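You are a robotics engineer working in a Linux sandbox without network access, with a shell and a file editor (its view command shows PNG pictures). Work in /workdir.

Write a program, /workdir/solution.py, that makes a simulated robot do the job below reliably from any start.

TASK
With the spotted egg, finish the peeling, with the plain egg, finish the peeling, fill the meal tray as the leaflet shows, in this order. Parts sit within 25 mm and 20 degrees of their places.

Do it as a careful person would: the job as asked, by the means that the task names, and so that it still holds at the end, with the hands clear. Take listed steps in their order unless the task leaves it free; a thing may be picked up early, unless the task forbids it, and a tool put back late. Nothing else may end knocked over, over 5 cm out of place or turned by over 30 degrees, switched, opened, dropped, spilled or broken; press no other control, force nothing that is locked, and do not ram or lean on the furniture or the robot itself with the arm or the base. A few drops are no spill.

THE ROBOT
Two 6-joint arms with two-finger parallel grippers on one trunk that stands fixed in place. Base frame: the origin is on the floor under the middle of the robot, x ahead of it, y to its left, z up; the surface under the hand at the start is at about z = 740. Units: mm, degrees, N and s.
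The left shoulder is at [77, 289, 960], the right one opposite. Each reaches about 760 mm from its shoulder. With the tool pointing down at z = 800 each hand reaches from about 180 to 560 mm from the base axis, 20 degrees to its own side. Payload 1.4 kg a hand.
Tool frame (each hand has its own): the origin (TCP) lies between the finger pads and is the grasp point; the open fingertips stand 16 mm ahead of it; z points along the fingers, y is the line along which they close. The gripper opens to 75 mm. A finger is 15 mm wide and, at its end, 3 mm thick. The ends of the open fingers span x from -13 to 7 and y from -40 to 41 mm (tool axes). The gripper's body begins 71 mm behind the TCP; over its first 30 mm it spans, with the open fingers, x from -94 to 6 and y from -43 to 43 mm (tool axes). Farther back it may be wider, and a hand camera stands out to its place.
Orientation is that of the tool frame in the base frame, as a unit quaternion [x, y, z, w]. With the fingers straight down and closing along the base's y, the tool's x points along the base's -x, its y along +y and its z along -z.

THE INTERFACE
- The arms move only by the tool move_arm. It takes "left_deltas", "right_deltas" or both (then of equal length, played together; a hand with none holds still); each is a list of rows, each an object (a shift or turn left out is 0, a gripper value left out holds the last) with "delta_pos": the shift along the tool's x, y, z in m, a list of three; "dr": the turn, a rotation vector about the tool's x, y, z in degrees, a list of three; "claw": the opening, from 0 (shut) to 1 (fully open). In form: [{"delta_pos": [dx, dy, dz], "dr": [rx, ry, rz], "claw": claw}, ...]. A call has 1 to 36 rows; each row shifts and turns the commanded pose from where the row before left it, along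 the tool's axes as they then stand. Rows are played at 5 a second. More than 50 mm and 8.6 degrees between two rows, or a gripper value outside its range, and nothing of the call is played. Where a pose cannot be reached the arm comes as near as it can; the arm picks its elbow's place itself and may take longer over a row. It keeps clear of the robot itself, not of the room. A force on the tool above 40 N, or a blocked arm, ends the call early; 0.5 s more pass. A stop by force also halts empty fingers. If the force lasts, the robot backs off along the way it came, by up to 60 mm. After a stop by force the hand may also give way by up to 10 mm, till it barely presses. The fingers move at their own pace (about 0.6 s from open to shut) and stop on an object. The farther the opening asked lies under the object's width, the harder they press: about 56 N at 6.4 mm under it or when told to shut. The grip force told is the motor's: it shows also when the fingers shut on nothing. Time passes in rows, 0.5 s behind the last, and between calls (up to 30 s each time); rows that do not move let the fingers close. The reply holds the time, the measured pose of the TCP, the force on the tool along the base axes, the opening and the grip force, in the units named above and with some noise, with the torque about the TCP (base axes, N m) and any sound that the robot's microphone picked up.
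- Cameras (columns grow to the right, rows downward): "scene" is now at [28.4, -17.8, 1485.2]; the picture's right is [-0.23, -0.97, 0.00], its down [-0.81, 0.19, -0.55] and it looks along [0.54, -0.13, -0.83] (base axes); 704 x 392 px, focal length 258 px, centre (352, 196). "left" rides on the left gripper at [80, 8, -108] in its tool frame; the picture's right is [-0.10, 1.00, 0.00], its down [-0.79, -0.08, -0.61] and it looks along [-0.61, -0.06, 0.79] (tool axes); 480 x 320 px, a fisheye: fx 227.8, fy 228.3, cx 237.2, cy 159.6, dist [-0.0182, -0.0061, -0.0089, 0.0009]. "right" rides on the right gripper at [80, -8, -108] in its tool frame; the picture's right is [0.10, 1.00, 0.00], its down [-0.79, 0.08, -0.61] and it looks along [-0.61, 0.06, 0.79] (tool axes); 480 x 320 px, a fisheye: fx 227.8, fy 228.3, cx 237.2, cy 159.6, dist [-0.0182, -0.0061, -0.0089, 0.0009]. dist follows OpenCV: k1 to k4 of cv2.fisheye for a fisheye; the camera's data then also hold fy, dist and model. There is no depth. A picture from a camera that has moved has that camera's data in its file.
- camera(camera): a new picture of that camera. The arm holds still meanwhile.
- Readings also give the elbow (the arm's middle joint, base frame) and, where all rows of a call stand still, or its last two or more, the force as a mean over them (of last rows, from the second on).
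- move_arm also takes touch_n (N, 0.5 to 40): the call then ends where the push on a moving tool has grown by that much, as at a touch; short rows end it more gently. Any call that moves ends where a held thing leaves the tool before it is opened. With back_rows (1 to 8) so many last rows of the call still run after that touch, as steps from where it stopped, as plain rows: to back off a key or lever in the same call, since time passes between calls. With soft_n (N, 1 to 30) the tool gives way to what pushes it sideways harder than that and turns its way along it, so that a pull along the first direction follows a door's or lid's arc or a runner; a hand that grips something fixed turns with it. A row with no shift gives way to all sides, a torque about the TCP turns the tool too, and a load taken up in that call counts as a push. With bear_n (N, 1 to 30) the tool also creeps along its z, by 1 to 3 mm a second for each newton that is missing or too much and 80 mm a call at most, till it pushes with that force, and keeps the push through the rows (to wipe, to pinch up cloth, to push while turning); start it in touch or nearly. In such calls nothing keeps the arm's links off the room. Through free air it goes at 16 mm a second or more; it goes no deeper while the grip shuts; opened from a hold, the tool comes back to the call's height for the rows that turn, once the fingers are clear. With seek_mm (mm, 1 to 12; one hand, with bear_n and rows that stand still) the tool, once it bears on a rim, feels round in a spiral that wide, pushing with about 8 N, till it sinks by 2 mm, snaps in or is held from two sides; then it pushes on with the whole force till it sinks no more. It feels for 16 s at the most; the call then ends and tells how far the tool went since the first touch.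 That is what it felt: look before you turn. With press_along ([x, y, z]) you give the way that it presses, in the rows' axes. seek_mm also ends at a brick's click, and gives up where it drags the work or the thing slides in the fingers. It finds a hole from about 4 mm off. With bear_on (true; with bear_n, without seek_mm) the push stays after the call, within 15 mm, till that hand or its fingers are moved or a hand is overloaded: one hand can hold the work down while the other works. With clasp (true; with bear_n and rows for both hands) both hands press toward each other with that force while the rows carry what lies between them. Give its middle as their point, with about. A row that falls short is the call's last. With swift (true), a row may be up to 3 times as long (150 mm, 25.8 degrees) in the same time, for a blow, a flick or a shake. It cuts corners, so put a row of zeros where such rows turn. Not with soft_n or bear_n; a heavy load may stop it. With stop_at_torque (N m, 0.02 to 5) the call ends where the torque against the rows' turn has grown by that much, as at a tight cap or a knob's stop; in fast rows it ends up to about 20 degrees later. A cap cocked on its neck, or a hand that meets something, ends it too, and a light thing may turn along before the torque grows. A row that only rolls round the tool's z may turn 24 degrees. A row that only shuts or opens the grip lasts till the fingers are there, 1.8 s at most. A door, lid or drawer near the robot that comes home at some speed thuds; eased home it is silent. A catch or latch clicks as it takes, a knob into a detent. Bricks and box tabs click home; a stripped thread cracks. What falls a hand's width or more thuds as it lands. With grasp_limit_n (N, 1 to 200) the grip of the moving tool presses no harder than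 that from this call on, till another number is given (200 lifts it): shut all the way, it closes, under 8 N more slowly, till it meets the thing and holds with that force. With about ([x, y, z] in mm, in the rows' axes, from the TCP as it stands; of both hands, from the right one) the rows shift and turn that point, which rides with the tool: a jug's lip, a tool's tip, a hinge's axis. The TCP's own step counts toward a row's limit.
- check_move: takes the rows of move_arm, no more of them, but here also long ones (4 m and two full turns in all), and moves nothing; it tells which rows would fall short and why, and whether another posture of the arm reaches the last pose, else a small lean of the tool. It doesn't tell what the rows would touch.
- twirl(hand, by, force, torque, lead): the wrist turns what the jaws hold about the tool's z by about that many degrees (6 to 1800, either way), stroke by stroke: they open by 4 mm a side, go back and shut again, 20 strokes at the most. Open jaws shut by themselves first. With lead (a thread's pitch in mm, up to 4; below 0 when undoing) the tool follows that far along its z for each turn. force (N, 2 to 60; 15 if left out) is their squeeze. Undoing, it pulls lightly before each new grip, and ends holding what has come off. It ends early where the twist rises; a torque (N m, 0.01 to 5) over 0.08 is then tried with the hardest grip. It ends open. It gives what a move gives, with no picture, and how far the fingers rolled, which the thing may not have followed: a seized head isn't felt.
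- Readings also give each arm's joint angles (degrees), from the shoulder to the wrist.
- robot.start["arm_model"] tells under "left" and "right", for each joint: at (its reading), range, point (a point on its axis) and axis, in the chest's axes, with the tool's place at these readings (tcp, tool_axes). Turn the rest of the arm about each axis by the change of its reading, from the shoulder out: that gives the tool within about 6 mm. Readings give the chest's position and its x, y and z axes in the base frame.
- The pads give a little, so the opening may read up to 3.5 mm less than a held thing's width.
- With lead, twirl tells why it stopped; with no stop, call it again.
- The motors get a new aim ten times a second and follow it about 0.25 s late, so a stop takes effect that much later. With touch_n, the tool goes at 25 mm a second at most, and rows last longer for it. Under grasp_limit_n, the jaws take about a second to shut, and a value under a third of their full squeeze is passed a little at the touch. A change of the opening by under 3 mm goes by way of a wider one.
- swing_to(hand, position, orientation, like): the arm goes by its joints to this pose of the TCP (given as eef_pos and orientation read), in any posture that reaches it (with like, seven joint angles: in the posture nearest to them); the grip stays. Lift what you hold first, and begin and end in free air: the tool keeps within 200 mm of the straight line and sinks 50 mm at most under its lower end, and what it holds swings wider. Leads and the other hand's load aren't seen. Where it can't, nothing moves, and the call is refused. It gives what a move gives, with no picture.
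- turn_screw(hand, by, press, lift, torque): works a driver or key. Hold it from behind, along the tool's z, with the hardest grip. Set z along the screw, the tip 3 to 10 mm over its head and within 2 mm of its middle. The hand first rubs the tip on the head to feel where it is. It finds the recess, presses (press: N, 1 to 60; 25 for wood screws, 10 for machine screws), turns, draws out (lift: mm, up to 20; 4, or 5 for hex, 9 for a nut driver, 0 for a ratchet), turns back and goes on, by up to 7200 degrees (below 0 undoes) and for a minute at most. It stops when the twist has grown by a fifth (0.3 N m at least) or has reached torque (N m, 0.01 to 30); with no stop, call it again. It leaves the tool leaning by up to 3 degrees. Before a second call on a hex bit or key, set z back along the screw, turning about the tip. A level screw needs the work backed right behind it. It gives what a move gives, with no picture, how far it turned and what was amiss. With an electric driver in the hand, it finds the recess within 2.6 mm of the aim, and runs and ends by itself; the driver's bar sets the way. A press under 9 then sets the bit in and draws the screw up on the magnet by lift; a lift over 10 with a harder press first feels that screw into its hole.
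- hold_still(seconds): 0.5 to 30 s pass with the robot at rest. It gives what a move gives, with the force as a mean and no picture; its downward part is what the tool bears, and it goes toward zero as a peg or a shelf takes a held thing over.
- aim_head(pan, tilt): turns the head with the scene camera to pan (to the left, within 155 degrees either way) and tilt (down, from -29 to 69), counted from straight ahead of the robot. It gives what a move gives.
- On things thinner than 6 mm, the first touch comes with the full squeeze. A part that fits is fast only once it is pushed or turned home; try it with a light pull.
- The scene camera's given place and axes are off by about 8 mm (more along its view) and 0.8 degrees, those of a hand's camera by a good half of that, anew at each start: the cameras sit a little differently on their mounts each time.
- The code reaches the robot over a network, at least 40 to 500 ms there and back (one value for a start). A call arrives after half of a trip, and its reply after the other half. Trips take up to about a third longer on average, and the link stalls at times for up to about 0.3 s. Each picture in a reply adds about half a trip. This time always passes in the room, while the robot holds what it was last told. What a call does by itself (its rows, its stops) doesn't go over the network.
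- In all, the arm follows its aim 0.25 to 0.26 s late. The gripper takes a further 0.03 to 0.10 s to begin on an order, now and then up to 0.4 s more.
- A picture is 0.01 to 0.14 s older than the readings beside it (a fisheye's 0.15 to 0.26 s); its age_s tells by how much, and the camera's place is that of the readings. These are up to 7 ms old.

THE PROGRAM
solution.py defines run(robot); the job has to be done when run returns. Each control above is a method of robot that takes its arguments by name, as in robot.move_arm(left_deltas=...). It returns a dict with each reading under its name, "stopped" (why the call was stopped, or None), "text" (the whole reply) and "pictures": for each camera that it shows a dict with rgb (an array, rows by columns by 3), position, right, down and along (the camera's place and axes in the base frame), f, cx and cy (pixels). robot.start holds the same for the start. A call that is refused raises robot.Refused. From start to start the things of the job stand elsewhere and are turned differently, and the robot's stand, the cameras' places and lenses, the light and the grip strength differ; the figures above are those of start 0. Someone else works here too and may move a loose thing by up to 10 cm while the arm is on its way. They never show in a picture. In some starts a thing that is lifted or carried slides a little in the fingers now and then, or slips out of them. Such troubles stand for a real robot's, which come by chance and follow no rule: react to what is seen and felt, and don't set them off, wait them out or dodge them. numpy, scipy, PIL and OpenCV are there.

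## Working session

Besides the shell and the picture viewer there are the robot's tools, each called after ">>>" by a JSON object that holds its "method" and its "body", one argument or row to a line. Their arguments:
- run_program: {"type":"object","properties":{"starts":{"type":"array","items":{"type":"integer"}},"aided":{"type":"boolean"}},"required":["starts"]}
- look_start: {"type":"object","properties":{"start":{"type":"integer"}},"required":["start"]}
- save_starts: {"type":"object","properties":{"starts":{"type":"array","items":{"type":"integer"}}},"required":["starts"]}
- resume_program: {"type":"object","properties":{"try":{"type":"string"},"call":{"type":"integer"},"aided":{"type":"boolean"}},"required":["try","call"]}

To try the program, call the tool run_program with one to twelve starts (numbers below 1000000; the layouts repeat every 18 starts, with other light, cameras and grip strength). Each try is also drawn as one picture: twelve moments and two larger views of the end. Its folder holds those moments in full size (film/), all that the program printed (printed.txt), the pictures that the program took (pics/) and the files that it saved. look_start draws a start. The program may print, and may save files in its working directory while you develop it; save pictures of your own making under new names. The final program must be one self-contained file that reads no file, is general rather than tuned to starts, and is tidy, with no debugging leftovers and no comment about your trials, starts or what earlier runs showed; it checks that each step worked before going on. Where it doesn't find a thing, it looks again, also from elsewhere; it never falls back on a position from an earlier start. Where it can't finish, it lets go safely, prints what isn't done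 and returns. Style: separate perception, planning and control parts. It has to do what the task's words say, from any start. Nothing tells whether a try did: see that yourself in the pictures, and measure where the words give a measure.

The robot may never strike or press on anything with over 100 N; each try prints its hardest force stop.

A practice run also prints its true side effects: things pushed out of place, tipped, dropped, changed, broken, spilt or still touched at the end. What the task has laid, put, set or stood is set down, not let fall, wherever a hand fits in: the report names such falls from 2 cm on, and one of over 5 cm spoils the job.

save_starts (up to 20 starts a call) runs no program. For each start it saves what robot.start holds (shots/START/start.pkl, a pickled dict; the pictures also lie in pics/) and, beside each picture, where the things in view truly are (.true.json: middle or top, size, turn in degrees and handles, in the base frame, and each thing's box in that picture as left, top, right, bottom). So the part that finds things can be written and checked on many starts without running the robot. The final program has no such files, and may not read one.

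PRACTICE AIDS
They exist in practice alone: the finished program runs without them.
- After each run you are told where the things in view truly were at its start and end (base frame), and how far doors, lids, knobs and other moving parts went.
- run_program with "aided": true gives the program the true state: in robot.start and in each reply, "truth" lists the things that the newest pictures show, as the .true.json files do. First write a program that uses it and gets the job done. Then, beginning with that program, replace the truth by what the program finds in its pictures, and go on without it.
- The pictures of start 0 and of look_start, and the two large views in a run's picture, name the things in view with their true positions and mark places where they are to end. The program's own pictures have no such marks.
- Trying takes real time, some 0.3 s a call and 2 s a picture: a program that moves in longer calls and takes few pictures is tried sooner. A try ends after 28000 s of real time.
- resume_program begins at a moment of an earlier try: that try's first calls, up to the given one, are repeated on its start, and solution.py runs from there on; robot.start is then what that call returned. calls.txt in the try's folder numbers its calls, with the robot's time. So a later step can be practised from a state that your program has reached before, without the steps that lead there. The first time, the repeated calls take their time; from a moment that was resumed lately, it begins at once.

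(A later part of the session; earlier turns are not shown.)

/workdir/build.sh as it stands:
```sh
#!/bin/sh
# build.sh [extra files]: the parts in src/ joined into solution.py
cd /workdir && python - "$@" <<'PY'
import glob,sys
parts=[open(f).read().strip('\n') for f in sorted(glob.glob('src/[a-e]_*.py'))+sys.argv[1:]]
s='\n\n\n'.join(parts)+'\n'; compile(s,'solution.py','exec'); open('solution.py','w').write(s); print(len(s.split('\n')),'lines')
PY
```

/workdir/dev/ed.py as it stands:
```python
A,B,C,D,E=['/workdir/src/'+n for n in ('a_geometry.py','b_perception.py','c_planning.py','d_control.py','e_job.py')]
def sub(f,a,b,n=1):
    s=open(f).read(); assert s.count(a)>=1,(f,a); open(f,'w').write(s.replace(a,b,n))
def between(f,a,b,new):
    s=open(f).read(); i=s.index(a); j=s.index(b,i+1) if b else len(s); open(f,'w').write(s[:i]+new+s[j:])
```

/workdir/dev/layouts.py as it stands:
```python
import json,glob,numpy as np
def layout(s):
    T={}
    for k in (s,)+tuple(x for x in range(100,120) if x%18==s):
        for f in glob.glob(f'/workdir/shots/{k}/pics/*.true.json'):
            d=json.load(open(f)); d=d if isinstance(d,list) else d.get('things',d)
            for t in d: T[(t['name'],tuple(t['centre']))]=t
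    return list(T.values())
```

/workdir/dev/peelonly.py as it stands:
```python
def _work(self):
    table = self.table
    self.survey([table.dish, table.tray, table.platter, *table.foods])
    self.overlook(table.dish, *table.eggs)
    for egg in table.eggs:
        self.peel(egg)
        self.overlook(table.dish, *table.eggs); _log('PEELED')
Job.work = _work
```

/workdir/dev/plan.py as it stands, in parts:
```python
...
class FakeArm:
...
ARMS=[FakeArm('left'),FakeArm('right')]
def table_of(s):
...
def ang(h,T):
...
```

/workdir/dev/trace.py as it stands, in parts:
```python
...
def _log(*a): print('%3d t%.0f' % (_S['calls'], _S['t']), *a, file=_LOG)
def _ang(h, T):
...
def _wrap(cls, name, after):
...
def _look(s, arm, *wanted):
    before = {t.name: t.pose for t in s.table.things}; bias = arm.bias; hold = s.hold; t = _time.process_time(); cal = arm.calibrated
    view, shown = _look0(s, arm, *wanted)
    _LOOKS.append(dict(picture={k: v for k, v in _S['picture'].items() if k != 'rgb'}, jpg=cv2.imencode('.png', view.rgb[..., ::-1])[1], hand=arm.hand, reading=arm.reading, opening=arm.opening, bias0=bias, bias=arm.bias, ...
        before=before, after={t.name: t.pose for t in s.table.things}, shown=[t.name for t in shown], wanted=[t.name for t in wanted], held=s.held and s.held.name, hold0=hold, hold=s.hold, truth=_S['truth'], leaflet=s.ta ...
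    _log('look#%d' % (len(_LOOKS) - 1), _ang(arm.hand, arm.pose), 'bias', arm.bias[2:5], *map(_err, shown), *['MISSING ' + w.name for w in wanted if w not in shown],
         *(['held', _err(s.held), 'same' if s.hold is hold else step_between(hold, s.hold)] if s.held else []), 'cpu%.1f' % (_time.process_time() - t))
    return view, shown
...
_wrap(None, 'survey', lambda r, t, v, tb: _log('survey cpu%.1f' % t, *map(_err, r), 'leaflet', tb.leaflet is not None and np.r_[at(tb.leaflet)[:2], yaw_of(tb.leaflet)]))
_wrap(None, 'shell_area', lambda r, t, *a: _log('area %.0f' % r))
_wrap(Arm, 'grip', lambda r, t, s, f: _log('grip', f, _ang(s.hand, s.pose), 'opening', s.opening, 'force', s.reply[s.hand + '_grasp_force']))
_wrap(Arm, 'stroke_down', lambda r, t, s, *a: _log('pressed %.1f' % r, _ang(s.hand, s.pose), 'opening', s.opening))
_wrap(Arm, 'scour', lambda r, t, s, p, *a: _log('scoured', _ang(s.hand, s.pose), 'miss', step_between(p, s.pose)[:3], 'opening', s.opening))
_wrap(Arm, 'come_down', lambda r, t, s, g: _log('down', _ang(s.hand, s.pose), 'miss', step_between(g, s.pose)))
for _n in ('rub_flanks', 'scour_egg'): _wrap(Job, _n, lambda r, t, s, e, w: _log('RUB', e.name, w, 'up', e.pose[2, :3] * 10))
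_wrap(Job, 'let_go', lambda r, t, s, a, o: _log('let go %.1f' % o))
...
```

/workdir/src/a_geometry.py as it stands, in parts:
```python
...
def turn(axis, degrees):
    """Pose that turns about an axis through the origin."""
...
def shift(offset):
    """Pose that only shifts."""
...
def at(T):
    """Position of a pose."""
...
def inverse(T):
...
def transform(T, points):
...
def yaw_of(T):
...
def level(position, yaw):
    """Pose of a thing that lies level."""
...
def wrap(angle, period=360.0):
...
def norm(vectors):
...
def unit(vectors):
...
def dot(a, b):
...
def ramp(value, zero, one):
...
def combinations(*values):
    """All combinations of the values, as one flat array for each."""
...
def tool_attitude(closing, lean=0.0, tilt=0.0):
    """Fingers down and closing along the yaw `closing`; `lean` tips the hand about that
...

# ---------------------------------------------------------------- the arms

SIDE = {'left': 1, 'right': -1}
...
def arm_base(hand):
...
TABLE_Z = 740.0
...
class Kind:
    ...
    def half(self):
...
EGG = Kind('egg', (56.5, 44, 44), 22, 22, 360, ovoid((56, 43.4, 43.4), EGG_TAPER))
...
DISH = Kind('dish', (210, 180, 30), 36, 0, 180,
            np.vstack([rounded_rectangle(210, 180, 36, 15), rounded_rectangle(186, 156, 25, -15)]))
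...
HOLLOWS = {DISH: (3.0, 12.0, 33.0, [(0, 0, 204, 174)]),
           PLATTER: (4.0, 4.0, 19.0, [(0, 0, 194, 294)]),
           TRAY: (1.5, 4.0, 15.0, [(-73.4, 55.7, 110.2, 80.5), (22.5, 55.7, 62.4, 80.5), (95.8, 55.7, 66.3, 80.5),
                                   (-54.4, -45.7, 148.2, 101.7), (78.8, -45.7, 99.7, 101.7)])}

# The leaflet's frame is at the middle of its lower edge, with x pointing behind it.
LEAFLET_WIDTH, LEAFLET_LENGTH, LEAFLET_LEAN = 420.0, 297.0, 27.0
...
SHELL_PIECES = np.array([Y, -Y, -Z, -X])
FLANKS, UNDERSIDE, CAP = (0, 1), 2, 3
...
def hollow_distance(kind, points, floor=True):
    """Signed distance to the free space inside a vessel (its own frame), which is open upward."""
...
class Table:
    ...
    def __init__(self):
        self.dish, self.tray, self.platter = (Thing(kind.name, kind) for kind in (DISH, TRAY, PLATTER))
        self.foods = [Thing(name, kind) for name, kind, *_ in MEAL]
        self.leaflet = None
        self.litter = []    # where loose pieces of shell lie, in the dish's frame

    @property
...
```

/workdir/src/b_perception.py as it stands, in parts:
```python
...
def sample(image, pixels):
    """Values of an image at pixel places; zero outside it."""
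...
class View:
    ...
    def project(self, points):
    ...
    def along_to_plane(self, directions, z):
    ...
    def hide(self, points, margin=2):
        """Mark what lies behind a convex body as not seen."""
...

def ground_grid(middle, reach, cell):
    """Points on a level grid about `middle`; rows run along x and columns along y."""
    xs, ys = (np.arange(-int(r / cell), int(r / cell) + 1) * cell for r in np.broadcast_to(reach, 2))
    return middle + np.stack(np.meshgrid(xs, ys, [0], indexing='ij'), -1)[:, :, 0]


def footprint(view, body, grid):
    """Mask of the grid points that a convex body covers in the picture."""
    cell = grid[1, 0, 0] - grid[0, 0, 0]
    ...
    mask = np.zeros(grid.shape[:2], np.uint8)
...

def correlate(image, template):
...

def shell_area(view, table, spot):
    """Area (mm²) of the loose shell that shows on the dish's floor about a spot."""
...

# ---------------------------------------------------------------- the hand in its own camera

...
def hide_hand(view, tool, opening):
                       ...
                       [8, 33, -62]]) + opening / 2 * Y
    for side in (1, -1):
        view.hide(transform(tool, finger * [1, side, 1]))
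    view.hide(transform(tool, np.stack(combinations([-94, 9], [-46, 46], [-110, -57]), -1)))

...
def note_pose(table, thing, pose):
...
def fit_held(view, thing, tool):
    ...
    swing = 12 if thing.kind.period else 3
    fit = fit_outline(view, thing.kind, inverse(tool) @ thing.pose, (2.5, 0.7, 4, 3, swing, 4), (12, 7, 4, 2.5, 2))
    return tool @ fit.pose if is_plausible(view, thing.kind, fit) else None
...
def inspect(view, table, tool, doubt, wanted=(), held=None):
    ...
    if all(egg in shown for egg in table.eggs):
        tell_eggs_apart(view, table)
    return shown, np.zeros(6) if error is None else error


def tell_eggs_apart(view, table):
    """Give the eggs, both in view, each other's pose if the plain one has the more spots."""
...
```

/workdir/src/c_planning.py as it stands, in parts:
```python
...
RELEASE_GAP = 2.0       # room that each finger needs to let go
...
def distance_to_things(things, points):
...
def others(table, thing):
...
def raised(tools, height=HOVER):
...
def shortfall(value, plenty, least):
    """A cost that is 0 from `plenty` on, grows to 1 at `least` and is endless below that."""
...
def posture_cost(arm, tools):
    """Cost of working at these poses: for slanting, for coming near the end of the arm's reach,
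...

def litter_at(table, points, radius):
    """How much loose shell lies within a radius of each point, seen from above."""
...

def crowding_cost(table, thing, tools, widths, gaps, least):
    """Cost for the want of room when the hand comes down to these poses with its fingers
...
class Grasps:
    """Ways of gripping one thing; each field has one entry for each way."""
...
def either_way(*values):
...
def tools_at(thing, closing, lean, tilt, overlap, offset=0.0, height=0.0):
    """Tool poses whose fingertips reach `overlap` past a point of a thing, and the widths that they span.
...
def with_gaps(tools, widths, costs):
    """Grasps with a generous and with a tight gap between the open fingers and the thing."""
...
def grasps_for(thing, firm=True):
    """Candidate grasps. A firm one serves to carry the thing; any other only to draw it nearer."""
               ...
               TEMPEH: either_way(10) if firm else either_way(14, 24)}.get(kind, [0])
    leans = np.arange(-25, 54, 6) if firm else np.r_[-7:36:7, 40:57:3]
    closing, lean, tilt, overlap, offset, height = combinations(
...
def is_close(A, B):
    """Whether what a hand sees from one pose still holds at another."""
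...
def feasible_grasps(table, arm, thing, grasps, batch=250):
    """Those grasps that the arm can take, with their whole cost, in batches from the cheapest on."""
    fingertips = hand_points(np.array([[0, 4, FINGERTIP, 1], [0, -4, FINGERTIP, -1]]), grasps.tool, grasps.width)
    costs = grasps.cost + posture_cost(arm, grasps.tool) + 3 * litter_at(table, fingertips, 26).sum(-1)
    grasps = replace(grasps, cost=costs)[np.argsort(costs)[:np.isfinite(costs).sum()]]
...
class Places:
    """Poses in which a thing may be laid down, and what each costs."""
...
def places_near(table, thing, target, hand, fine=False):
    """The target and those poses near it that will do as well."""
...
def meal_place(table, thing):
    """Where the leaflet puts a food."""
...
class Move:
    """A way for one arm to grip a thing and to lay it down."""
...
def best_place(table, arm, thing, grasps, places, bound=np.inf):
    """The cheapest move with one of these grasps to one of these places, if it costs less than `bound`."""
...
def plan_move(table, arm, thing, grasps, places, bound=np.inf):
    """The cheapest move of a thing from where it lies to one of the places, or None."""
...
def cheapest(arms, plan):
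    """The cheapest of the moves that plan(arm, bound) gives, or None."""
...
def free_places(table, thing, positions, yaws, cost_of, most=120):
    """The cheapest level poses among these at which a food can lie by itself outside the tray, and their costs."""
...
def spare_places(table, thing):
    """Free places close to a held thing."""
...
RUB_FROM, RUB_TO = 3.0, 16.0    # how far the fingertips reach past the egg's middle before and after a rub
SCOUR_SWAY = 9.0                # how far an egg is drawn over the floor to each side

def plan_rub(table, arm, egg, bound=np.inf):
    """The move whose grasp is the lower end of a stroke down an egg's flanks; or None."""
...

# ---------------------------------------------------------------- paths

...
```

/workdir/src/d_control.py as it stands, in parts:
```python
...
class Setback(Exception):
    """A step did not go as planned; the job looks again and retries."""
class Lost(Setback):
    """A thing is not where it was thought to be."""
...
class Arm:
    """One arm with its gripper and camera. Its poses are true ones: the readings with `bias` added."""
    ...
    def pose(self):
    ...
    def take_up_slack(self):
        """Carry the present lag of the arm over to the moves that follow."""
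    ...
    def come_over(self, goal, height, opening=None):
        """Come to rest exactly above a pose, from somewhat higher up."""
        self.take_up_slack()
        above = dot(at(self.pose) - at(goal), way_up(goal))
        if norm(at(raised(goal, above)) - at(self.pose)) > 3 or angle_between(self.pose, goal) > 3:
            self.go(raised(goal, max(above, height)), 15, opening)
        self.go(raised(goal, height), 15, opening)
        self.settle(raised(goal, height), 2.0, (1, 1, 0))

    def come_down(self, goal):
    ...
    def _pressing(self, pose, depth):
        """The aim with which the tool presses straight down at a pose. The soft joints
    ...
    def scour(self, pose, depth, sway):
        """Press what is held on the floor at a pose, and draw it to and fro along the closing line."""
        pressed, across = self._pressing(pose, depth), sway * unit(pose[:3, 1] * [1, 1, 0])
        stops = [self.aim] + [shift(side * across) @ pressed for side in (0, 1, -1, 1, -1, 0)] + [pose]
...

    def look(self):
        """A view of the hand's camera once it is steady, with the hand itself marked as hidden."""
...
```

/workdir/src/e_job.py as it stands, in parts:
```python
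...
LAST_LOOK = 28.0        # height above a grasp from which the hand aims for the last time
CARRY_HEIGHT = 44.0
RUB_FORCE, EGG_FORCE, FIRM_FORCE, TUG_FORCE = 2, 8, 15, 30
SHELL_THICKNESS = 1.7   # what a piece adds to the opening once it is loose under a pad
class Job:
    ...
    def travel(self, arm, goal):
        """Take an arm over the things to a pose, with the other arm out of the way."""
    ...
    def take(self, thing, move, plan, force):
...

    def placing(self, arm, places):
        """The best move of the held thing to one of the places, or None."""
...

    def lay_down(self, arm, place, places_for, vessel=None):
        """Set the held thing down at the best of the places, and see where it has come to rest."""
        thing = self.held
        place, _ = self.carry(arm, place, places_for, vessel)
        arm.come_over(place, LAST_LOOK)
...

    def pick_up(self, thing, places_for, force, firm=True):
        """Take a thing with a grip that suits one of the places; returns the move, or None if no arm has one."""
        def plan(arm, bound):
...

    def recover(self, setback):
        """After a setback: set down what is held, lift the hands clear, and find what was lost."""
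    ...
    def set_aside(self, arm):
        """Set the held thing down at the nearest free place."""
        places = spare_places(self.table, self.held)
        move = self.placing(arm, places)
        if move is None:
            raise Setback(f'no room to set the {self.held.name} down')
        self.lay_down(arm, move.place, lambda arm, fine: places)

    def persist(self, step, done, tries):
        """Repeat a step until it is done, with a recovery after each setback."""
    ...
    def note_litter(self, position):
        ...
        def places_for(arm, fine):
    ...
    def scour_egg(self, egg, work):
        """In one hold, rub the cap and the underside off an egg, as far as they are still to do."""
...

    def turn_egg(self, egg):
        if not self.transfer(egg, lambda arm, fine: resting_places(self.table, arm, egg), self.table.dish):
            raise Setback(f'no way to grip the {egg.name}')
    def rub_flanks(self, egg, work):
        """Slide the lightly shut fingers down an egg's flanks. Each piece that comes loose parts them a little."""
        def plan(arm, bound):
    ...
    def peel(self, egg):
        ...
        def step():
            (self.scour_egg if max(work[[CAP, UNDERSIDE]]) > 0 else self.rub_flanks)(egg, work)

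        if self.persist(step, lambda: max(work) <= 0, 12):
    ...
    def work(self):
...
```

View /workdir/tmp/a.png

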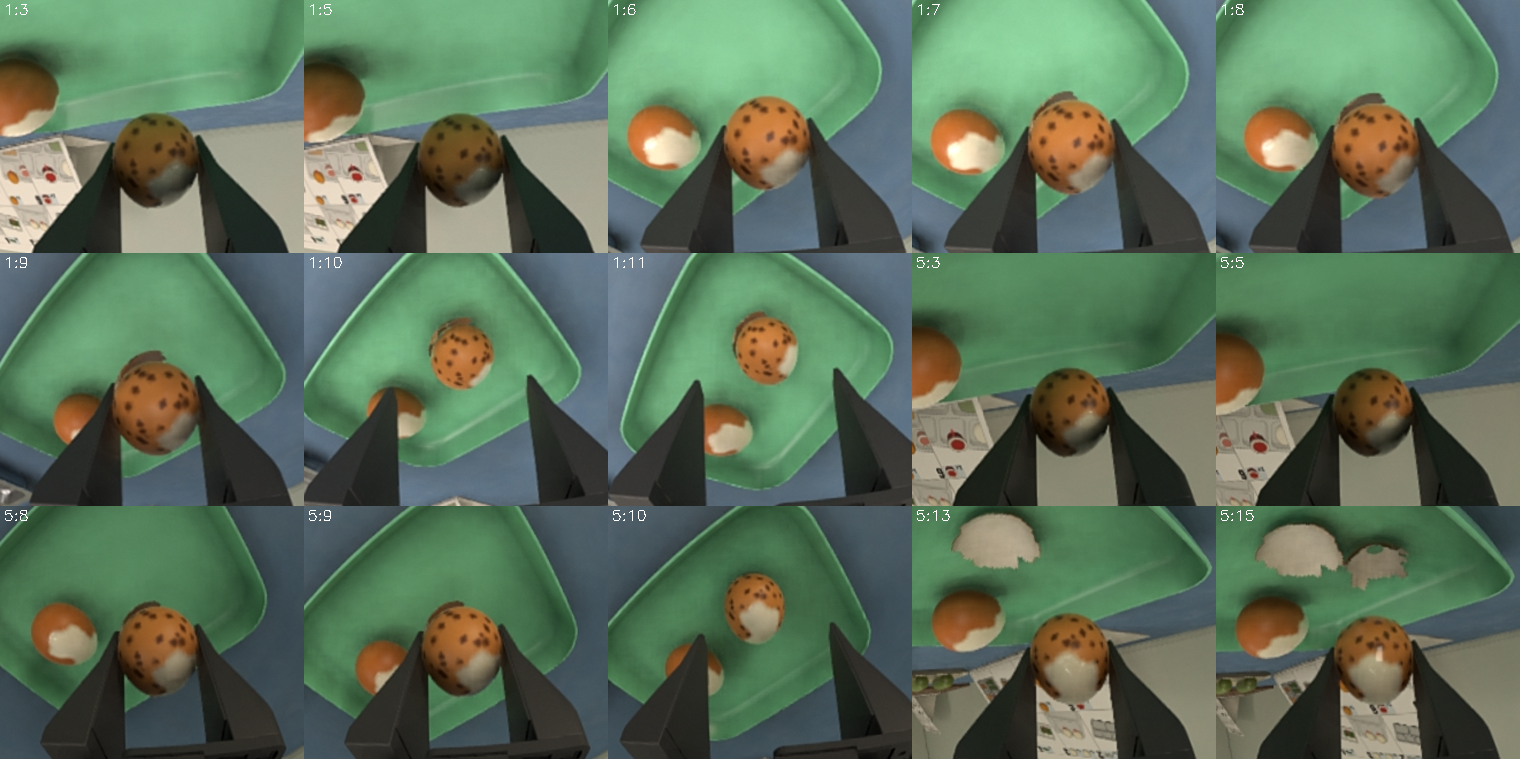

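```bash
cd /workdir && cp -r src tmp/src_019 && cat > tmp/e1.py <<'EOF'
exec(open('/workdir/dev/ed.py').read())
# --- litter map
sub(A,"""        self.litter = []    # where loose pieces of shell lie, in the dish's frame
""","""        self.litter = np.zeros(DISH_FLOOR.shape[:2])    # 1 where loose shell was last seen on the dish's floor
""")
sub(A,"""# ---------------------------------------------------------------- the arms
""","""def ground_grid(middle, reach, cell):
    \"\"\"Points on a level grid about `middle`; rows run along x and columns along y.\"\"\"
    xs, ys = (np.arange(-int(r / cell), int(r / cell) + 1) * cell for r in np.broadcast_to(reach, 2))
    return middle + np.stack(np.meshgrid(xs, ys, [0], indexing='ij'), -1)[:, :, 0]


# ---------------------------------------------------------------- the arms
""")
between(B,"def ground_grid","def footprint","")
sub(A,"""# The leaflet's frame is""","""# A grid just above the dish's floor (its own frame), on which loose shell is mapped.
FLOOR_CELL = 2.0
DISH_FLOOR = ground_grid((HOLLOWS[DISH][0] + 3 - DISH.half[2]) * Z, DISH.half[:2] - 12, FLOOR_CELL)

# The leaflet's frame is""")
between(B,"def shell_area","# ---------------------------------------------------------------- the hand in",'''def note_litter(view, table):
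    """Update the map of loose shell wherever the picture shows the dish's floor."""
    view = copy(view)
    for egg in table.eggs:
        view.hide(transform(egg.pose, 1.12 * EGG.outline))
    points = transform(table.dish.pose, DISH_FLOOR)
    pixels = view.project(points)
    at_rim = view.along_to_plane(unit(points - at(view.pose)), TABLE_Z + DISH.size[2])
    visible = (sample(view.seen, pixels) > 0.99) & (hollow_distance(DISH, transform(inverse(table.dish.pose), at_rim)) < -5)
    shell = (visible * (sample(view.red > -0.25, pixels) > 0.9)).astype(np.uint8)
    table.litter = np.where(visible, cv2.morphologyEx(shell, cv2.MORPH_OPEN, np.ones((3, 3))), table.litter)


def litter_at(table, points, radius):
    """Area (mm²) of the loose shell within a radius of each point, seen from above."""
    disc = norm(ground_grid(np.zeros(3), radius, FLOOR_CELL)) <= radius
    cells = (transform(inverse(table.dish.pose), points) - DISH_FLOOR[0, 0]) / FLOOR_CELL
    return sample(correlate(table.litter, disc), cells[..., 1::-1]) * FLOOR_CELL ** 2


''')
sub(B,"""        tell_eggs_apart(view, table)
    return shown""","""        tell_eggs_apart(view, table)
    if table.dish in shown:
        note_litter(view, table)
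    return shown""")
sub(B,"(2.5, 0.7, 4, 3, swing, 4)","(1.0, 0.7, 4, 3, swing, 4)")
between(C,"def litter_at","def crowding_cost","")
sub(C,"3 * litter_at(table, fingertips, 26).sum(-1)","litter_at(table, fingertips, 16).sum(-1) / 50")
sub(C,"leans = np.arange(-25, 54, 6) if firm","leans = np.arange(-31, 54, 6) if firm")
between(C,"def plan_rub","# ---------------------------------------------------------------- paths",'''def off_flanks(egg, tools):
    """Angle between the line along which the fingers close and the line through an egg's flanks."""
    return np.degrees(np.arccos(abs(tools[:, :3, 1] @ egg.pose[:3, 1]).clip(0, 1)))


def plan_rub(table, arm, egg, bound=np.inf):
    """The move whose grasp is the lower end of a stroke down an egg's flanks; or None."""
    closing, lean, tilt = combinations(np.add.outer([90, 270], either_way(8)).ravel(), np.arange(-22, 27, 4), either_way(5))
    tools, widths = tools_at(egg, closing, lean, tilt, np.full(len(lean), RUB_TO - 1))
    costs = (wrap(closing, 90) / 6) ** 2 + (lean / 14) ** 2 + (tilt / 5) ** 2 + shortfall(-off_flanks(egg, tools), -15, -34)
    best = min((some[some.cost.argmin()] for _, some in feasible_grasps(table, arm, egg, with_gaps(tools, widths, costs))
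                if len(some.cost)), key=lambda grasp: grasp.cost, default=None)
    return Move(arm, best, best.tool, best.cost) if best is not None and best.cost < bound else None


def side_grasps(egg):
    """Grasps across an egg, best with the pads on its flanks, where they can't catch another piece."""
    closing, lean, tilt, overlap = combinations([90, 270], np.arange(-34, 54, 6), either_way(6, 12, 18, 26), [9, 6])
    tools, widths = tools_at(egg, closing, lean, tilt, overlap)
    return with_gaps(tools, widths, np.minimum(off_flanks(egg, tools) / 11, 3) ** 2 + (overlap < 9))


def places_in_dish(table, arm, egg, cost_of):
    """The cheapest free level poses for an egg in the dish, and their costs.
    `cost_of` gets the poses and how far each lies beyond the middle of the dish."""
    outward = unit((at(table.dish.pose) - arm_base(arm.hand)) * [1, 1, 0])
    grid = transform(table.dish.pose, ground_grid(np.zeros(3), DISH.half[:2] - 38, 11).reshape(-1, 3))
    yaws = yaw_of(egg.pose) + np.arange(-180, 180, 20)
    return free_places(table, egg, grid, yaws, lambda poses: (
        cost_of(poses, dot(at(poses) - at(table.dish.pose), outward)) + abs(wrap(yaw_of(poses) - yaw_of(egg.pose))) / 90), 150)


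def resting_places(table, arm, egg):
    """Clean places on the near side of the dish where an egg lies with its flanks level and with room all round,
    and from which the hand can tip it onto its blunt end."""
    tipping = tool_attitude(90, -28) @ shift(-7 * Z)

    def cost_of(poses, beyond):
        beside = transform(poses, np.array([[42.0, 0, 0], [-42, 0, 0], [0, 36, 0], [0, -36, 0]]))
        room = distance_to_things(others(table, egg), beside + 5 * Z).min(-1)
        return (litter_at(table, at(poses), 26) / 25 + litter_at(table, beside, 14).sum(-1) / 100
                + 4 * ramp(room, 12, -6) ** 2 + ((beyond + 22) / 22) ** 2 + np.minimum(posture_cost(arm, poses @ tipping), 12))

    poses, costs = places_in_dish(table, arm, egg, cost_of)
    which, roll, pitch = combinations(np.arange(len(costs)), np.arange(-180, 180, 10), either_way(8))
    return Places(poses[which] @ turn(Y, pitch) @ turn(X, roll), costs[which] + (pitch / 7) ** 2
                  + np.minimum((wrap(roll, 180) / 9) ** 2, 9 + abs(wrap(roll, 180)) / 10) + 5 * (abs(roll) > 90))


def scouring_places(table, arm, egg, piece):
    """Clean places on the far side of the dish where an egg would touch the floor with a piece of its shell."""
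    def cost_of(poses, beyond):
        return litter_at(table, at(poses), 28) / 50 + 6 * ramp(beyond, 50, -10) + norm(at(poses) - at(egg.pose)) / 60

    poses, costs = places_in_dish(table, arm, egg, cost_of)
    roll_now = np.degrees(np.arctan2(egg.pose[2, 1], egg.pose[2, 2]))
    rolls, pitches = (roll_now + np.array(either_way(12)), [-66, -72, -78]) if piece == CAP else (either_way(12, 24), either_way(11, 22))
    which, roll, pitch = combinations(np.arange(len(costs)), rolls, pitches)
    poses = poses[which] @ turn(Y, pitch) @ turn(X, roll)
    poses[:, 2, 3] += norm(poses[:, 2, :3] * EGG.half) - EGG.half[2]
    off_floor = np.degrees(np.arccos(np.clip(-poses[:, 2, :3] @ SHELL_PIECES[piece], -1, 1)))
    costs = costs[which] + 4 * shortfall(-off_floor, -12, -26 if piece == CAP else -31)
    return Places(poses[np.isfinite(costs)], costs[np.isfinite(costs)], SCOUR_SWAY)


''')
EOF
python tmp/e1.py && ./build.sh && cat dev/off.py && cat > dev/peelplan.py <<'EOF'
exec(open('/workdir/dev/plan.py').read())
import time
def drop(tb,p):
    g=transform(tb.dish.pose,DISH_FLOOR); tb.litter=np.maximum(tb.litter,norm((g-p)[...,:2])<17)
def uv(tb,T): return np.round(at(T)-at(tb.dish.pose))[:2].astype(int).tolist()
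def att(T): return 'yaw%d pitch%d roll%d'%tuple(Rotation.from_matrix(T[:3,:3]).as_euler('ZYX',degrees=True))
for s in map(int,sys.argv[1:]):
    tb=table_of(s); arm=FakeArm('left'); print('layout',s,at(tb.dish.pose))
    for egg in tb.eggs:
        for piece in (UNDERSIDE,CAP):
            t=time.process_time()
            m=plan_move(tb,arm,egg,side_grasps(egg),scouring_places(tb,arm,egg,piece))
            if m is None: print('  NONE',egg.name,piece); continue
            hold=inverse(m.grasp.tool)@egg.pose; egg.pose=m.place@hold; arm.pose=raised(m.place); drop(tb,at(egg.pose)); sc=(uv(tb,egg.pose),att(egg.pose)); egg.pose=arm.pose@hold
            g=Grasps(arm.pose[None],np.array([44.5]),np.array([2.]),np.zeros(1)); r=best_place(tb,arm,egg,g,resting_places(tb,arm,egg))
            egg.pose=r.place@hold; arm.pose=raised(r.place)
            print('  %s %d %.1f'%(egg.name[:4],piece,m.cost),ang('left',m.grasp.tool),'gap%.0f'%m.grasp.gap,ang('left',m.place),*sc,'| rest %.1f'%r.cost,ang('left',r.place),uv(tb,egg.pose),att(egg.pose),'cpu%.1f'%(time.process_time()-t))
            note_pose(tb,egg,level(at(egg.pose),yaw_of(egg.pose)))
        m=plan_rub(tb,arm,egg); print('  rub',m and ('%.1f'%m.cost,ang('left',m.grasp.tool),m.grasp.gap))
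        for sd in(1,-1): drop(tb,at(egg.pose)+33*sd*egg.pose[:3,1])
    for egg in tb.eggs:
        m=cheapest(ARMS,lambda a,b:plan_move(tb,a,egg,grasps_for(egg),places_near(tb,egg,meal_place(tb,egg),a.hand),b))
        print('  serve',m and ('%.1f'%m.cost,ang(m.arm.hand,m.grasp.tool),round(m.grasp.width),m.grasp.gap,ang(m.arm.hand,m.place)))
        egg.pose=meal_place(tb,egg)
EOF
python dev/peelplan.py 0 1 5 6
```

```text
2026 lines
# offline helpers
import pickle,json,glob,sys,time
for _f in sorted(glob.glob('/workdir/src/[a-e]_*.py')): exec(compile(open(_f).read(),_f,'exec'))
np.set_printoptions(precision=1,suppress=True,linewidth=170)
KIND={'spotted egg':EGG,'plain egg':EGG,'steel meal tray':TRAY,'rice cake roll':ROLL,'fried tempeh':TEMPEH,'chilli sauce tub':TUB,'tangerine':TANGERINE,'green peeling dish':DISH,'serving platter':PLATTER}
def readpose(r,h):
    T=shift(r[h+'_eef_pos']); T[:3,:3]=Rotation.from_quat(r[h+'_orientation']).as_matrix(); return T
def truepose(t): return level(np.array(t['centre'],float),t['yaw'])
def draw(im,view,kind,pose,col=(0,255,255),k=1):
    for q in view.project(silhouette(view,transform(pose,kind.outline),3 if kind.size[0]<150 else 8)[0]):
        cv2.circle(im,tuple(np.round((q+.5)*k-.5).astype(int)),0 if k<2 else 1,col,-1)
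def sheet(ims,cols,out='/workdir/tmp/a.png'):
    H=max(i.shape[0] for i in ims);W=max(i.shape[1] for i in ims)
    ims=[cv2.copyMakeBorder(np.ascontiguousarray(i),0,H-i.shape[0],0,W-i.shape[1],0) for i in ims]
    while len(ims)%cols: ims.append(ims[0]*0)
    cv2.imwrite(out,np.vstack([np.hstack(ims[i:i+cols]) for i in range(0,len(ims),cols)]))
layout 0 [540. 180. 755.]
  spot 2 8.2 (r484 c-6 l8 t-11) gap9 (r518 c-5 l19 t-1) [33, 22] yaw-15 pitch-11 roll-12 | rest 5.8 (r453 c-85 l7 t9) [-33, 33] yaw-95 pitch0 roll0 cpu1.3
  spot 3 13.1 (r455 c95 l38 t0) gap9 (r455 c103 l-34 t3) [-33, 33] yaw-76 pitch-72 roll-12 | rest 9.5 (r483 c91 l38 t0) [0, 66] yaw-95 pitch0 roll0 cpu2.0
  rub ('1.4', '(r483 c90 l2 t0)', np.float64(9.0))
  plai 2 6.7 (r498 c27 l8 t-11) gap9 (r534 c26 l19 t-1) [33, -44] yaw9 pitch-11 roll-12 | rest 5.6 (r475 c-91 l8 t10) [-33, -44] yaw-111 pitch0 roll0 cpu1.3
  plai 3 12.3 (r476 c-90 l-21 t0) gap9 (r496 c-85 l50 t3) [0, -11] yaw-111 pitch-72 roll11 | rest 6.7 (r476 c-90 l-21 t0) [-33, -44] yaw-111 pitch0 roll0 cpu1.9
  rub ('0.8', '(r476 c-91 l-1 t0)', np.float64(9.0))
  serve ('18.6', '(r480 c15 l11 t20)', 55, np.float64(4.5), '(r455 c-107 l8 t11)')
  serve ('8.1', '(r473 c14 l5 t0)', 56, np.float64(8.624844364774834), '(r488 c-111 l4 t0)')
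layout 1 [540. 230. 755.]
  spot 2 7.9 (r478 c-12 l8 t-11) gap9 (r512 c-30 l8 t10) [33, 22] yaw-36 pitch0 roll0 | rest 5.4 (r447 c-91 l7 t10) [-33, 33] yaw-95 pitch0 roll0 cpu1.3
  spot 3 12.4 (r448 c89 l38 t0) gap9 (r448 c96 l-34 t3) [-33, 33] yaw-76 pitch-72 roll-12 | rest 9.0 (r479 c86 l38 t0) [0, 55] yaw-95 pitch0 roll0 cpu2.1
  rub ('2.1', '(r480 c-94 l-6 t0)', np.float64(9.0))
  plai 2 6.7 (r485 c22 l2 t-11) gap9 (r522 c21 l13 t-1) [33, -44] yaw9 pitch-11 roll-12 | rest 5.7 (r460 c-96 l2 t9) [-33, -44] yaw-111 pitch0 roll0 cpu1.2
  plai 3 12.7 (r461 c-96 l-21 t-5) gap9 (r474 c-33 l50 t1) [-11, -33] yaw-51 pitch-72 roll11 | rest 9.1 (r454 c-94 l-21 t-5) [-44, -55] yaw-111 pitch0 roll0 cpu2.0
  rub ('2.7', '(r453 c-95 l2 t0)', np.float64(4.5))
  serve ('9.4', '(r478 c10 l5 t0)', 56, np.float64(4.5), '(r428 c-114 l-6 t3)')
  serve ('10.2', '(r451 c10 l5 t0)', 56, np.float64(4.5), '(r464 c-118 l-6 t3)')
layout 5 [540. 280. 755.]
  spot 2 7.7 (r478 c-18 l8 t-11) gap9 (r510 c-17 l8 t10) [33, 33] yaw-15 pitch0 roll0 | rest 5.4 (r446 c-98 l7 t9) [-33, 33] yaw-95 pitch0 roll0 cpu1.2
  spot 3 12.5 (r446 c83 l38 t0) gap9 (r447 c90 l-34 t3) [-33, 33] yaw-76 pitch-72 roll-12 | rest 9.8 (r481 c79 l38 t0) [0, 66] yaw-95 pitch0 roll0 cpu2.1
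  rub ('1.5', '(r482 c-101 l2 t0)', np.float64(9.0))
  plai 2 7.1 (r476 c16 l2 t-11) gap9 (r513 c15 l13 t-1) [33, -44] yaw9 pitch-11 roll-12 | rest 5.7 (r450 c-83 l2 t10) [-33, -44] yaw-90 pitch0 roll0 cpu1.2
  plai 3 11.9 (r451 c-82 l-22 t0) gap9 (r479 c-76 l50 t3) [0, -11] yaw-91 pitch-71 roll11 | rest 5.0 (r451 c-82 l-22 t0) [-33, -44] yaw-90 pitch0 roll0 cpu1.7
  rub ('1.0', '(r451 c-83 l2 t0)', np.float64(9.0))
  serve ('16.3', '(r479 c-11 l5 t20)', 55, np.float64(8.907896664833117), '(r425 c114 l-7 t10)')
  serve ('7.5', '(r449 c7 l-1 t0)', 56, np.float64(8.25), '(r453 c117 l-13 t0)')
layout 6 [540. 330. 755.]
  spot 2 7.3 (r482 c-24 l14 t-11) gap9 (r515 c-24 l14 t-1) [33, 44] yaw-15 pitch0 roll-12 | rest 5.1 (r451 c-85 l14 t10) [-33, 44] yaw-75 pitch0 roll0 cpu1.2
  spot 3 10.5 (r453 c-85 l-21 t0) gap9 (r523 c-79 l50 t0) [44, 0] yaw-76 pitch-71 roll0 | rest 4.9 (r451 c-83 l-21 t0) [-33, 33] yaw-75 pitch0 roll0 cpu1.6
  rub ('0.8', '(r451 c-84 l-1 t0)', np.float64(9.0))
  plai 2 7.6 (r472 c10 l2 t-11) gap9 (r509 c10 l13 t-1) [33, -44] yaw9 pitch-11 roll-12 | rest 6.5 (r445 c-89 l2 t10) [-33, -44] yaw-90 pitch0 roll0 cpu1.2
  plai 3 12.4 (r447 c-89 l-22 t0) gap9 (r442 c-49 l50 t0) [-33, -44] yaw-51 pitch-72 roll0 | rest 15.6 (r480 c-91 l-21 t0) [0, -22] yaw-90 pitch0 roll0 cpu1.7
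  rub ('5.6', '(r480 c-92 l-9 t0)', np.float64(9.0))
  serve ('13.9', '(r444 c21 l35 t-10)', 55, np.float64(4.5), '(r434 c-110 l0 t0)')
  serve ('9.9', '(r477 c13 l5 t0)', 56, np.float64(8.624844364774827), '(r470 c-111 l5 t0)')
```

```bash
cd /workdir && cat > tmp/e2.py <<'EOF'
exec(open('/workdir/dev/ed.py').read())
sub(C,"return litter_at(table, at(poses), 28) / 50 + 6 * ramp(beyond, 50, -10) + norm(at(poses) - at(egg.pose)) / 60",
"return litter_at(table, at(poses), 24) / 40 + 16 * ramp(beyond, 60, -20) ** 2 + norm(at(poses) - at(egg.pose)) / 60")
EOF
python tmp/e2.py; python dev/peelplan.py 0 1 5 6
```

```text
layout 0 [540. 180. 755.]
  spot 2 8.4 (r484 c-6 l8 t-11) gap9 (r531 c-4 l19 t-1) [44, 11] yaw-15 pitch-11 roll-12 | rest 5.4 (r462 c-86 l7 t9) [-22, 44] yaw-95 pitch0 roll0 cpu1.2
  spot 3 11.0 (r463 c-86 l-21 t6) gap9 (r523 c-52 l50 t5) [44, 55] yaw-76 pitch-72 roll12 | rest 5.5 (r463 c-86 l-21 t6) [-22, 44] yaw-95 pitch0 roll0 cpu1.3
  rub ('0.8', '(r464 c-86 l-2 t0)', np.float64(9.0))
  plai 2 6.7 (r498 c27 l8 t-11) gap9 (r534 c26 l19 t-1) [33, -44] yaw9 pitch-11 roll-12 | rest 5.6 (r475 c-91 l8 t10) [-33, -44] yaw-111 pitch0 roll0 cpu1.3
  plai 3 15.2 (r476 c-90 l-21 t0) gap9 (r505 c-65 l50 t3) [11, -11] yaw-91 pitch-72 roll11 | rest 5.0 (r476 c-90 l-21 t0) [-33, -44] yaw-111 pitch0 roll0 cpu1.8
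  rub ('0.8', '(r476 c-91 l-1 t0)', np.float64(9.0))
  serve ('6.8', '(r461 c3 l11 t0)', 57, np.float64(8.249999999999993), '(r456 c-121 l-12 t0)')
  serve ('7.6', '(r473 c14 l11 t0)', 56, np.float64(8.62484436477483), '(r487 c-111 l0 t3)')
layout 1 [540. 230. 755.]
  spot 2 8.2 (r478 c-12 l8 t-11) gap9 (r523 c-30 l8 t10) [44, 22] yaw-36 pitch0 roll0 | rest 5.0 (r458 c-91 l7 t10) [-22, 33] yaw-95 pitch0 roll0 cpu1.3
  spot 3 13.0 (r458 c89 l38 t-5) gap9 (r522 c101 l-34 t-5) [44, 66] yaw-96 pitch-72 roll12 | rest 5.1 (r458 c89 l38 t-5) [-22, 33] yaw-95 pitch0 roll0 cpu1.8
  rub ('1.4', '(r459 c88 l2 t0)', np.float64(9.0))
  plai 2 6.9 (r485 c22 l2 t-11) gap9 (r522 c21 l13 t-1) [33, -44] yaw9 pitch-11 roll-12 | rest 6.0 (r460 c-96 l2 t9) [-33, -44] yaw-111 pitch0 roll0 cpu1.2
  plai 3 14.9 (r461 c-96 l-21 t0) gap9 (r527 c-62 l50 t0) [44, -11] yaw-70 pitch-72 roll0 | rest 5.6 (r461 c-96 l-21 t0) [-33, -44] yaw-111 pitch0 roll0 cpu1.7
  rub ('0.8', '(r461 c-97 l-1 t0)', np.float64(9.0))
  serve ('7.7', '(r457 c13 l5 t0)', 56, np.float64(8.624844364774827), '(r428 c-114 l-6 t3)')
  serve ('9.1', '(r458 c8 l5 t0)', 56, np.float64(8.624844364774834), '(r465 c-112 l5 t0)')
layout 5 [540. 280. 755.]
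  spot 2 7.8 (r478 c-18 l8 t-11) gap9 (r510 c-17 l8 t10) [33, 33] yaw-15 pitch0 roll0 | rest 5.4 (r446 c-98 l7 t9) [-33, 33] yaw-95 pitch0 roll0 cpu1.2
  spot 3 13.7 (r446 c-97 l-15 t6) gap9 (r522 c-77 l51 t7) [44, 0] yaw-95 pitch-66 roll11 | rest 4.8 (r446 c-97 l-15 t6) [-33, 33] yaw-95 pitch0 roll0 cpu2.1
  rub ('0.6', '(r447 c-98 l-2 t0)', np.float64(9.0))
  plai 2 7.2 (r476 c16 l2 t-11) gap9 (r513 c15 l13 t-1) [33, -44] yaw9 pitch-11 roll-12 | rest 6.1 (r450 c-103 l2 t9) [-33, -44] yaw-111 pitch0 roll0 cpu1.2
  plai 3 15.0 (r449 c77 l44 t-6) gap9 (r525 c100 l-28 t-5) [44, 66] yaw-91 pitch-71 roll11 | rest 6.2 (r449 c77 l44 t-5) [-33, -44] yaw-111 pitch0 roll0 cpu1.7
  rub ('1.5', '(r450 c77 l2 t0)', np.float64(9.0))
  serve ('5.9', '(r444 c-7 l11 t0)', 57, np.float64(8.249999999999993), '(r423 c118 l-12 t0)')
  serve ('7.2', '(r448 c-28 l11 t0)', 56, np.float64(8.62484436477483), '(r453 c109 l0 t-3)')
layout 6 [540. 330. 755.]
  spot 2 7.4 (r482 c-24 l14 t-11) gap9 (r515 c-24 l14 t-1) [33, 44] yaw-15 pitch0 roll-12 | rest 5.1 (r451 c-85 l14 t10) [-33, 44] yaw-75 pitch0 roll0 cpu1.3
  spot 3 10.5 (r453 c-85 l-21 t0) gap9 (r523 c-79 l50 t0) [44, 0] yaw-76 pitch-71 roll0 | rest 4.9 (r451 c-83 l-21 t0) [-33, 33] yaw-75 pitch0 roll0 cpu1.6
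  rub ('0.8', '(r451 c-84 l-1 t0)', np.float64(9.0))
  plai 2 7.8 (r472 c10 l2 t-11) gap9 (r509 c10 l13 t-1) [33, -44] yaw9 pitch-11 roll-12 | rest 6.5 (r445 c-89 l2 t10) [-33, -44] yaw-90 pitch0 roll0 cpu1.2
  plai 3 18.0 (r447 c-89 l-22 t0) gap9 (r485 c-33 l50 t0) [11, -11] yaw-31 pitch-72 roll0 | rest 6.4 (r446 c-109 l-21 t0) [-33, -44] yaw-111 pitch0 roll0 cpu1.7
  rub ('0.9', '(r448 c-109 l-5 t0)', np.float64(9.0))
  serve ('7.7', '(r449 c21 l5 t0)', 56, np.float64(8.62484436477483), '(r434 c-113 l-6 t3)')
  serve ('8.9', '(r444 c-4 l5 t0)', 56, np.float64(8.624844364774834), '(r470 c-111 l5 t0)')
```

```bash
cd /workdir && cat > tmp/e3.py <<'EOF'
exec(open('/workdir/dev/ed.py').read())
between(E,"    def note_litter","    def turn_egg",'''    def scour_egg(self, egg, piece, work):
        """Take an egg up and rub a piece of its shell off on the floor of the dish, until that is seen to lie there."""
        table = self.table

        def scouring(arm, fine):
            return scouring_places(table, arm, egg, piece)

        def resting(arm, fine):
            return resting_places(table, arm, egg)

        move = self.pick_up(egg, side_grasps, scouring, SCOUR_FORCE)
        if move is None:
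            return self.turn_egg(egg)
        arm = move.arm
        place = self.carry(arm, move.place, scouring, table.dish)
        spot, hover = place @ self.hold, arm.pose
        before = litter_at(table, at(spot)[None], 36)

        def came_off():
            return litter_at(table, at(spot)[None], 36) > before + 170

        for depth in SCOUR_DEPTHS:
            place = spot @ inverse(self.hold)
            arm.come_over(place, LAST_LOOK)
            arm.scour(place, depth, SCOUR_SWAY + 3)
            work[piece] -= 0.3
            arm.go(hover, 12)
            self.look(arm)
            if came_off():
                work[piece] = 0
                break
        self.lay_down(arm, self.placing(arm, resting), resting, table.dish)
        work[piece] *= not came_off()

''')
sub(E,"""        if not self.transfer(egg, lambda arm, fine: resting_places""","""        if not self.transfer(egg, lambda arm, fine: resting_places""")
between(E,"    def placing","    def lay_down",'''    def placing(self, arm, places_for):
        """The tool's pose for the best of the places that the held thing can be brought to."""
        grasp = Grasps(arm.pose[None], np.array([arm.opening + 1]), np.array([RELEASE_GAP]), np.zeros(1))
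        move = best_place(self.table, arm, self.held, grasp, places_for(arm, True))
        if move is None:
            raise Setback(f'no room to set the {self.held.name} down')
        return move.place

    def carry(self, arm, place, places_for, vessel=None):
        """Carry the held thing over a place, renewing that after each look; returns the place."""
        wanted = [vessel] if vessel else []
        for _ in range(5):
            self.travel(arm, raised(place, CARRY_HEIGHT))
            if vessel not in self.look(arm, *wanted)[1] and vessel:
                raise Lost(vessel)
            place = self.placing(arm, places_for)
            if is_close(arm.pose, raised(place, CARRY_HEIGHT)):
                break
        return place

''')
sub(E,"place, _ = self.carry(","place = self.carry(")
between(E,"    def pick_up","    def recover",'''    def pick_up(self, thing, grasps_of, places_for, force):
        """Take a thing with a grasp that suits one of the places; returns the move, or None if no arm has one."""
        def plan(arm, bound):
            return plan_move(self.table, arm, thing, grasps_of(thing), places_for(arm, False), bound)

        move = cheapest(self.arms, plan)
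        return move and self.take(thing, move, plan, force)

    def transfer(self, thing, places_for, vessel=None, firm=True):
        """Move a thing to one of the places that `places_for(arm, fine)` gives; False if no arm can."""
        force = EGG_FORCE if thing.kind is EGG else FIRM_FORCE if firm else TUG_FORCE
        move = self.pick_up(thing, lambda thing: grasps_for(thing, firm), places_for, force)
        if move:
            self.lay_down(move.arm, move.place, places_for, vessel)
        return move is not None

''')
between(E,"        places = spare_places(self.table, self.held)","    def persist",'''        places = spare_places(self.table, self.held)
        self.lay_down(arm, self.placing(arm, lambda arm, fine: places), lambda arm, fine: places)

''')
sub(E,"""        for side in (1, -1):
            self.note_litter(at(egg.pose) + 32 * side * arm.pose[:3, 1])
""","")
sub(E,"""            (self.scour_egg if max(work[[CAP, UNDERSIDE]]) > 0 else self.rub_flanks)(egg, work)
""","""            piece = next((piece for piece in (UNDERSIDE, CAP) if work[piece] > 0), None)
            if piece is None:
                self.rub_flanks(egg, work)
            else:
                self.scour_egg(egg, piece, work)
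""")
sub(E,"RUB_FORCE, EGG_FORCE, FIRM_FORCE, TUG_FORCE = 2, 8, 15, 30","RUB_FORCE, EGG_FORCE, FIRM_FORCE, SCOUR_FORCE, TUG_FORCE = 2, 8, 15, 20, 30\nSCOUR_DEPTHS = (17, 23)  # how far the command lies below the floor for a first and a second try")
between(D,"        pressed, across = self._pressing","    def look",'''        self.take_up_slack()
        pressed, across = self._pressing(pose, depth), sway * unit(pose[:3, 1] * [1, 1, 0])
        for side in (0, 1, -1, 1, -1, 0):
            self.go(shift(side * across) @ pressed, 12)
        self.go(pose, 12)

''')
T='/workdir/dev/trace.py'
sub(T,"_wrap(None, 'shell_area', lambda r, t, *a: _log('area %.0f' % r))","_wrap(None, 'litter_at', lambda r, t, tb, p, rad: rad == 36 and _log('area', r))")
between(T,"_wrap(Arm, 'scour'","_wrap(Arm, 'come_down'","""_sc0 = Arm.scour
def _sc(s, p, *a):
    go = s.go; got = []
    def g(*a): go(*a); d = at(s.pose) - at(p); y = unit(p[:3, 1] * [1, 1, 0]); got.append('%.0f/%.0f/%.0f(%.1f)' % (dot(d, y), dot(d, np.cross(Z, y)), d[2], s.opening))
    s.go = g
    try: _sc0(s, p, *a)
    finally: del s.go; _log('scoured', _ang(s.hand, s.pose), *got)
Arm.scour = _sc
""")
sub(T,"lambda r, t, s, e, w: _log('RUB', e.name, w,","lambda r, t, s, e, *w: _log('RUB', e.name, w[-1],")
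sub(T,"tint=view.tint))","tint=view.tint, litter=s.table.litter.astype(np.uint8)))")
EOF
python tmp/e3.py; ./build.sh dev/trace.py dev/peelonly.py
```

```text
2095 lines
```

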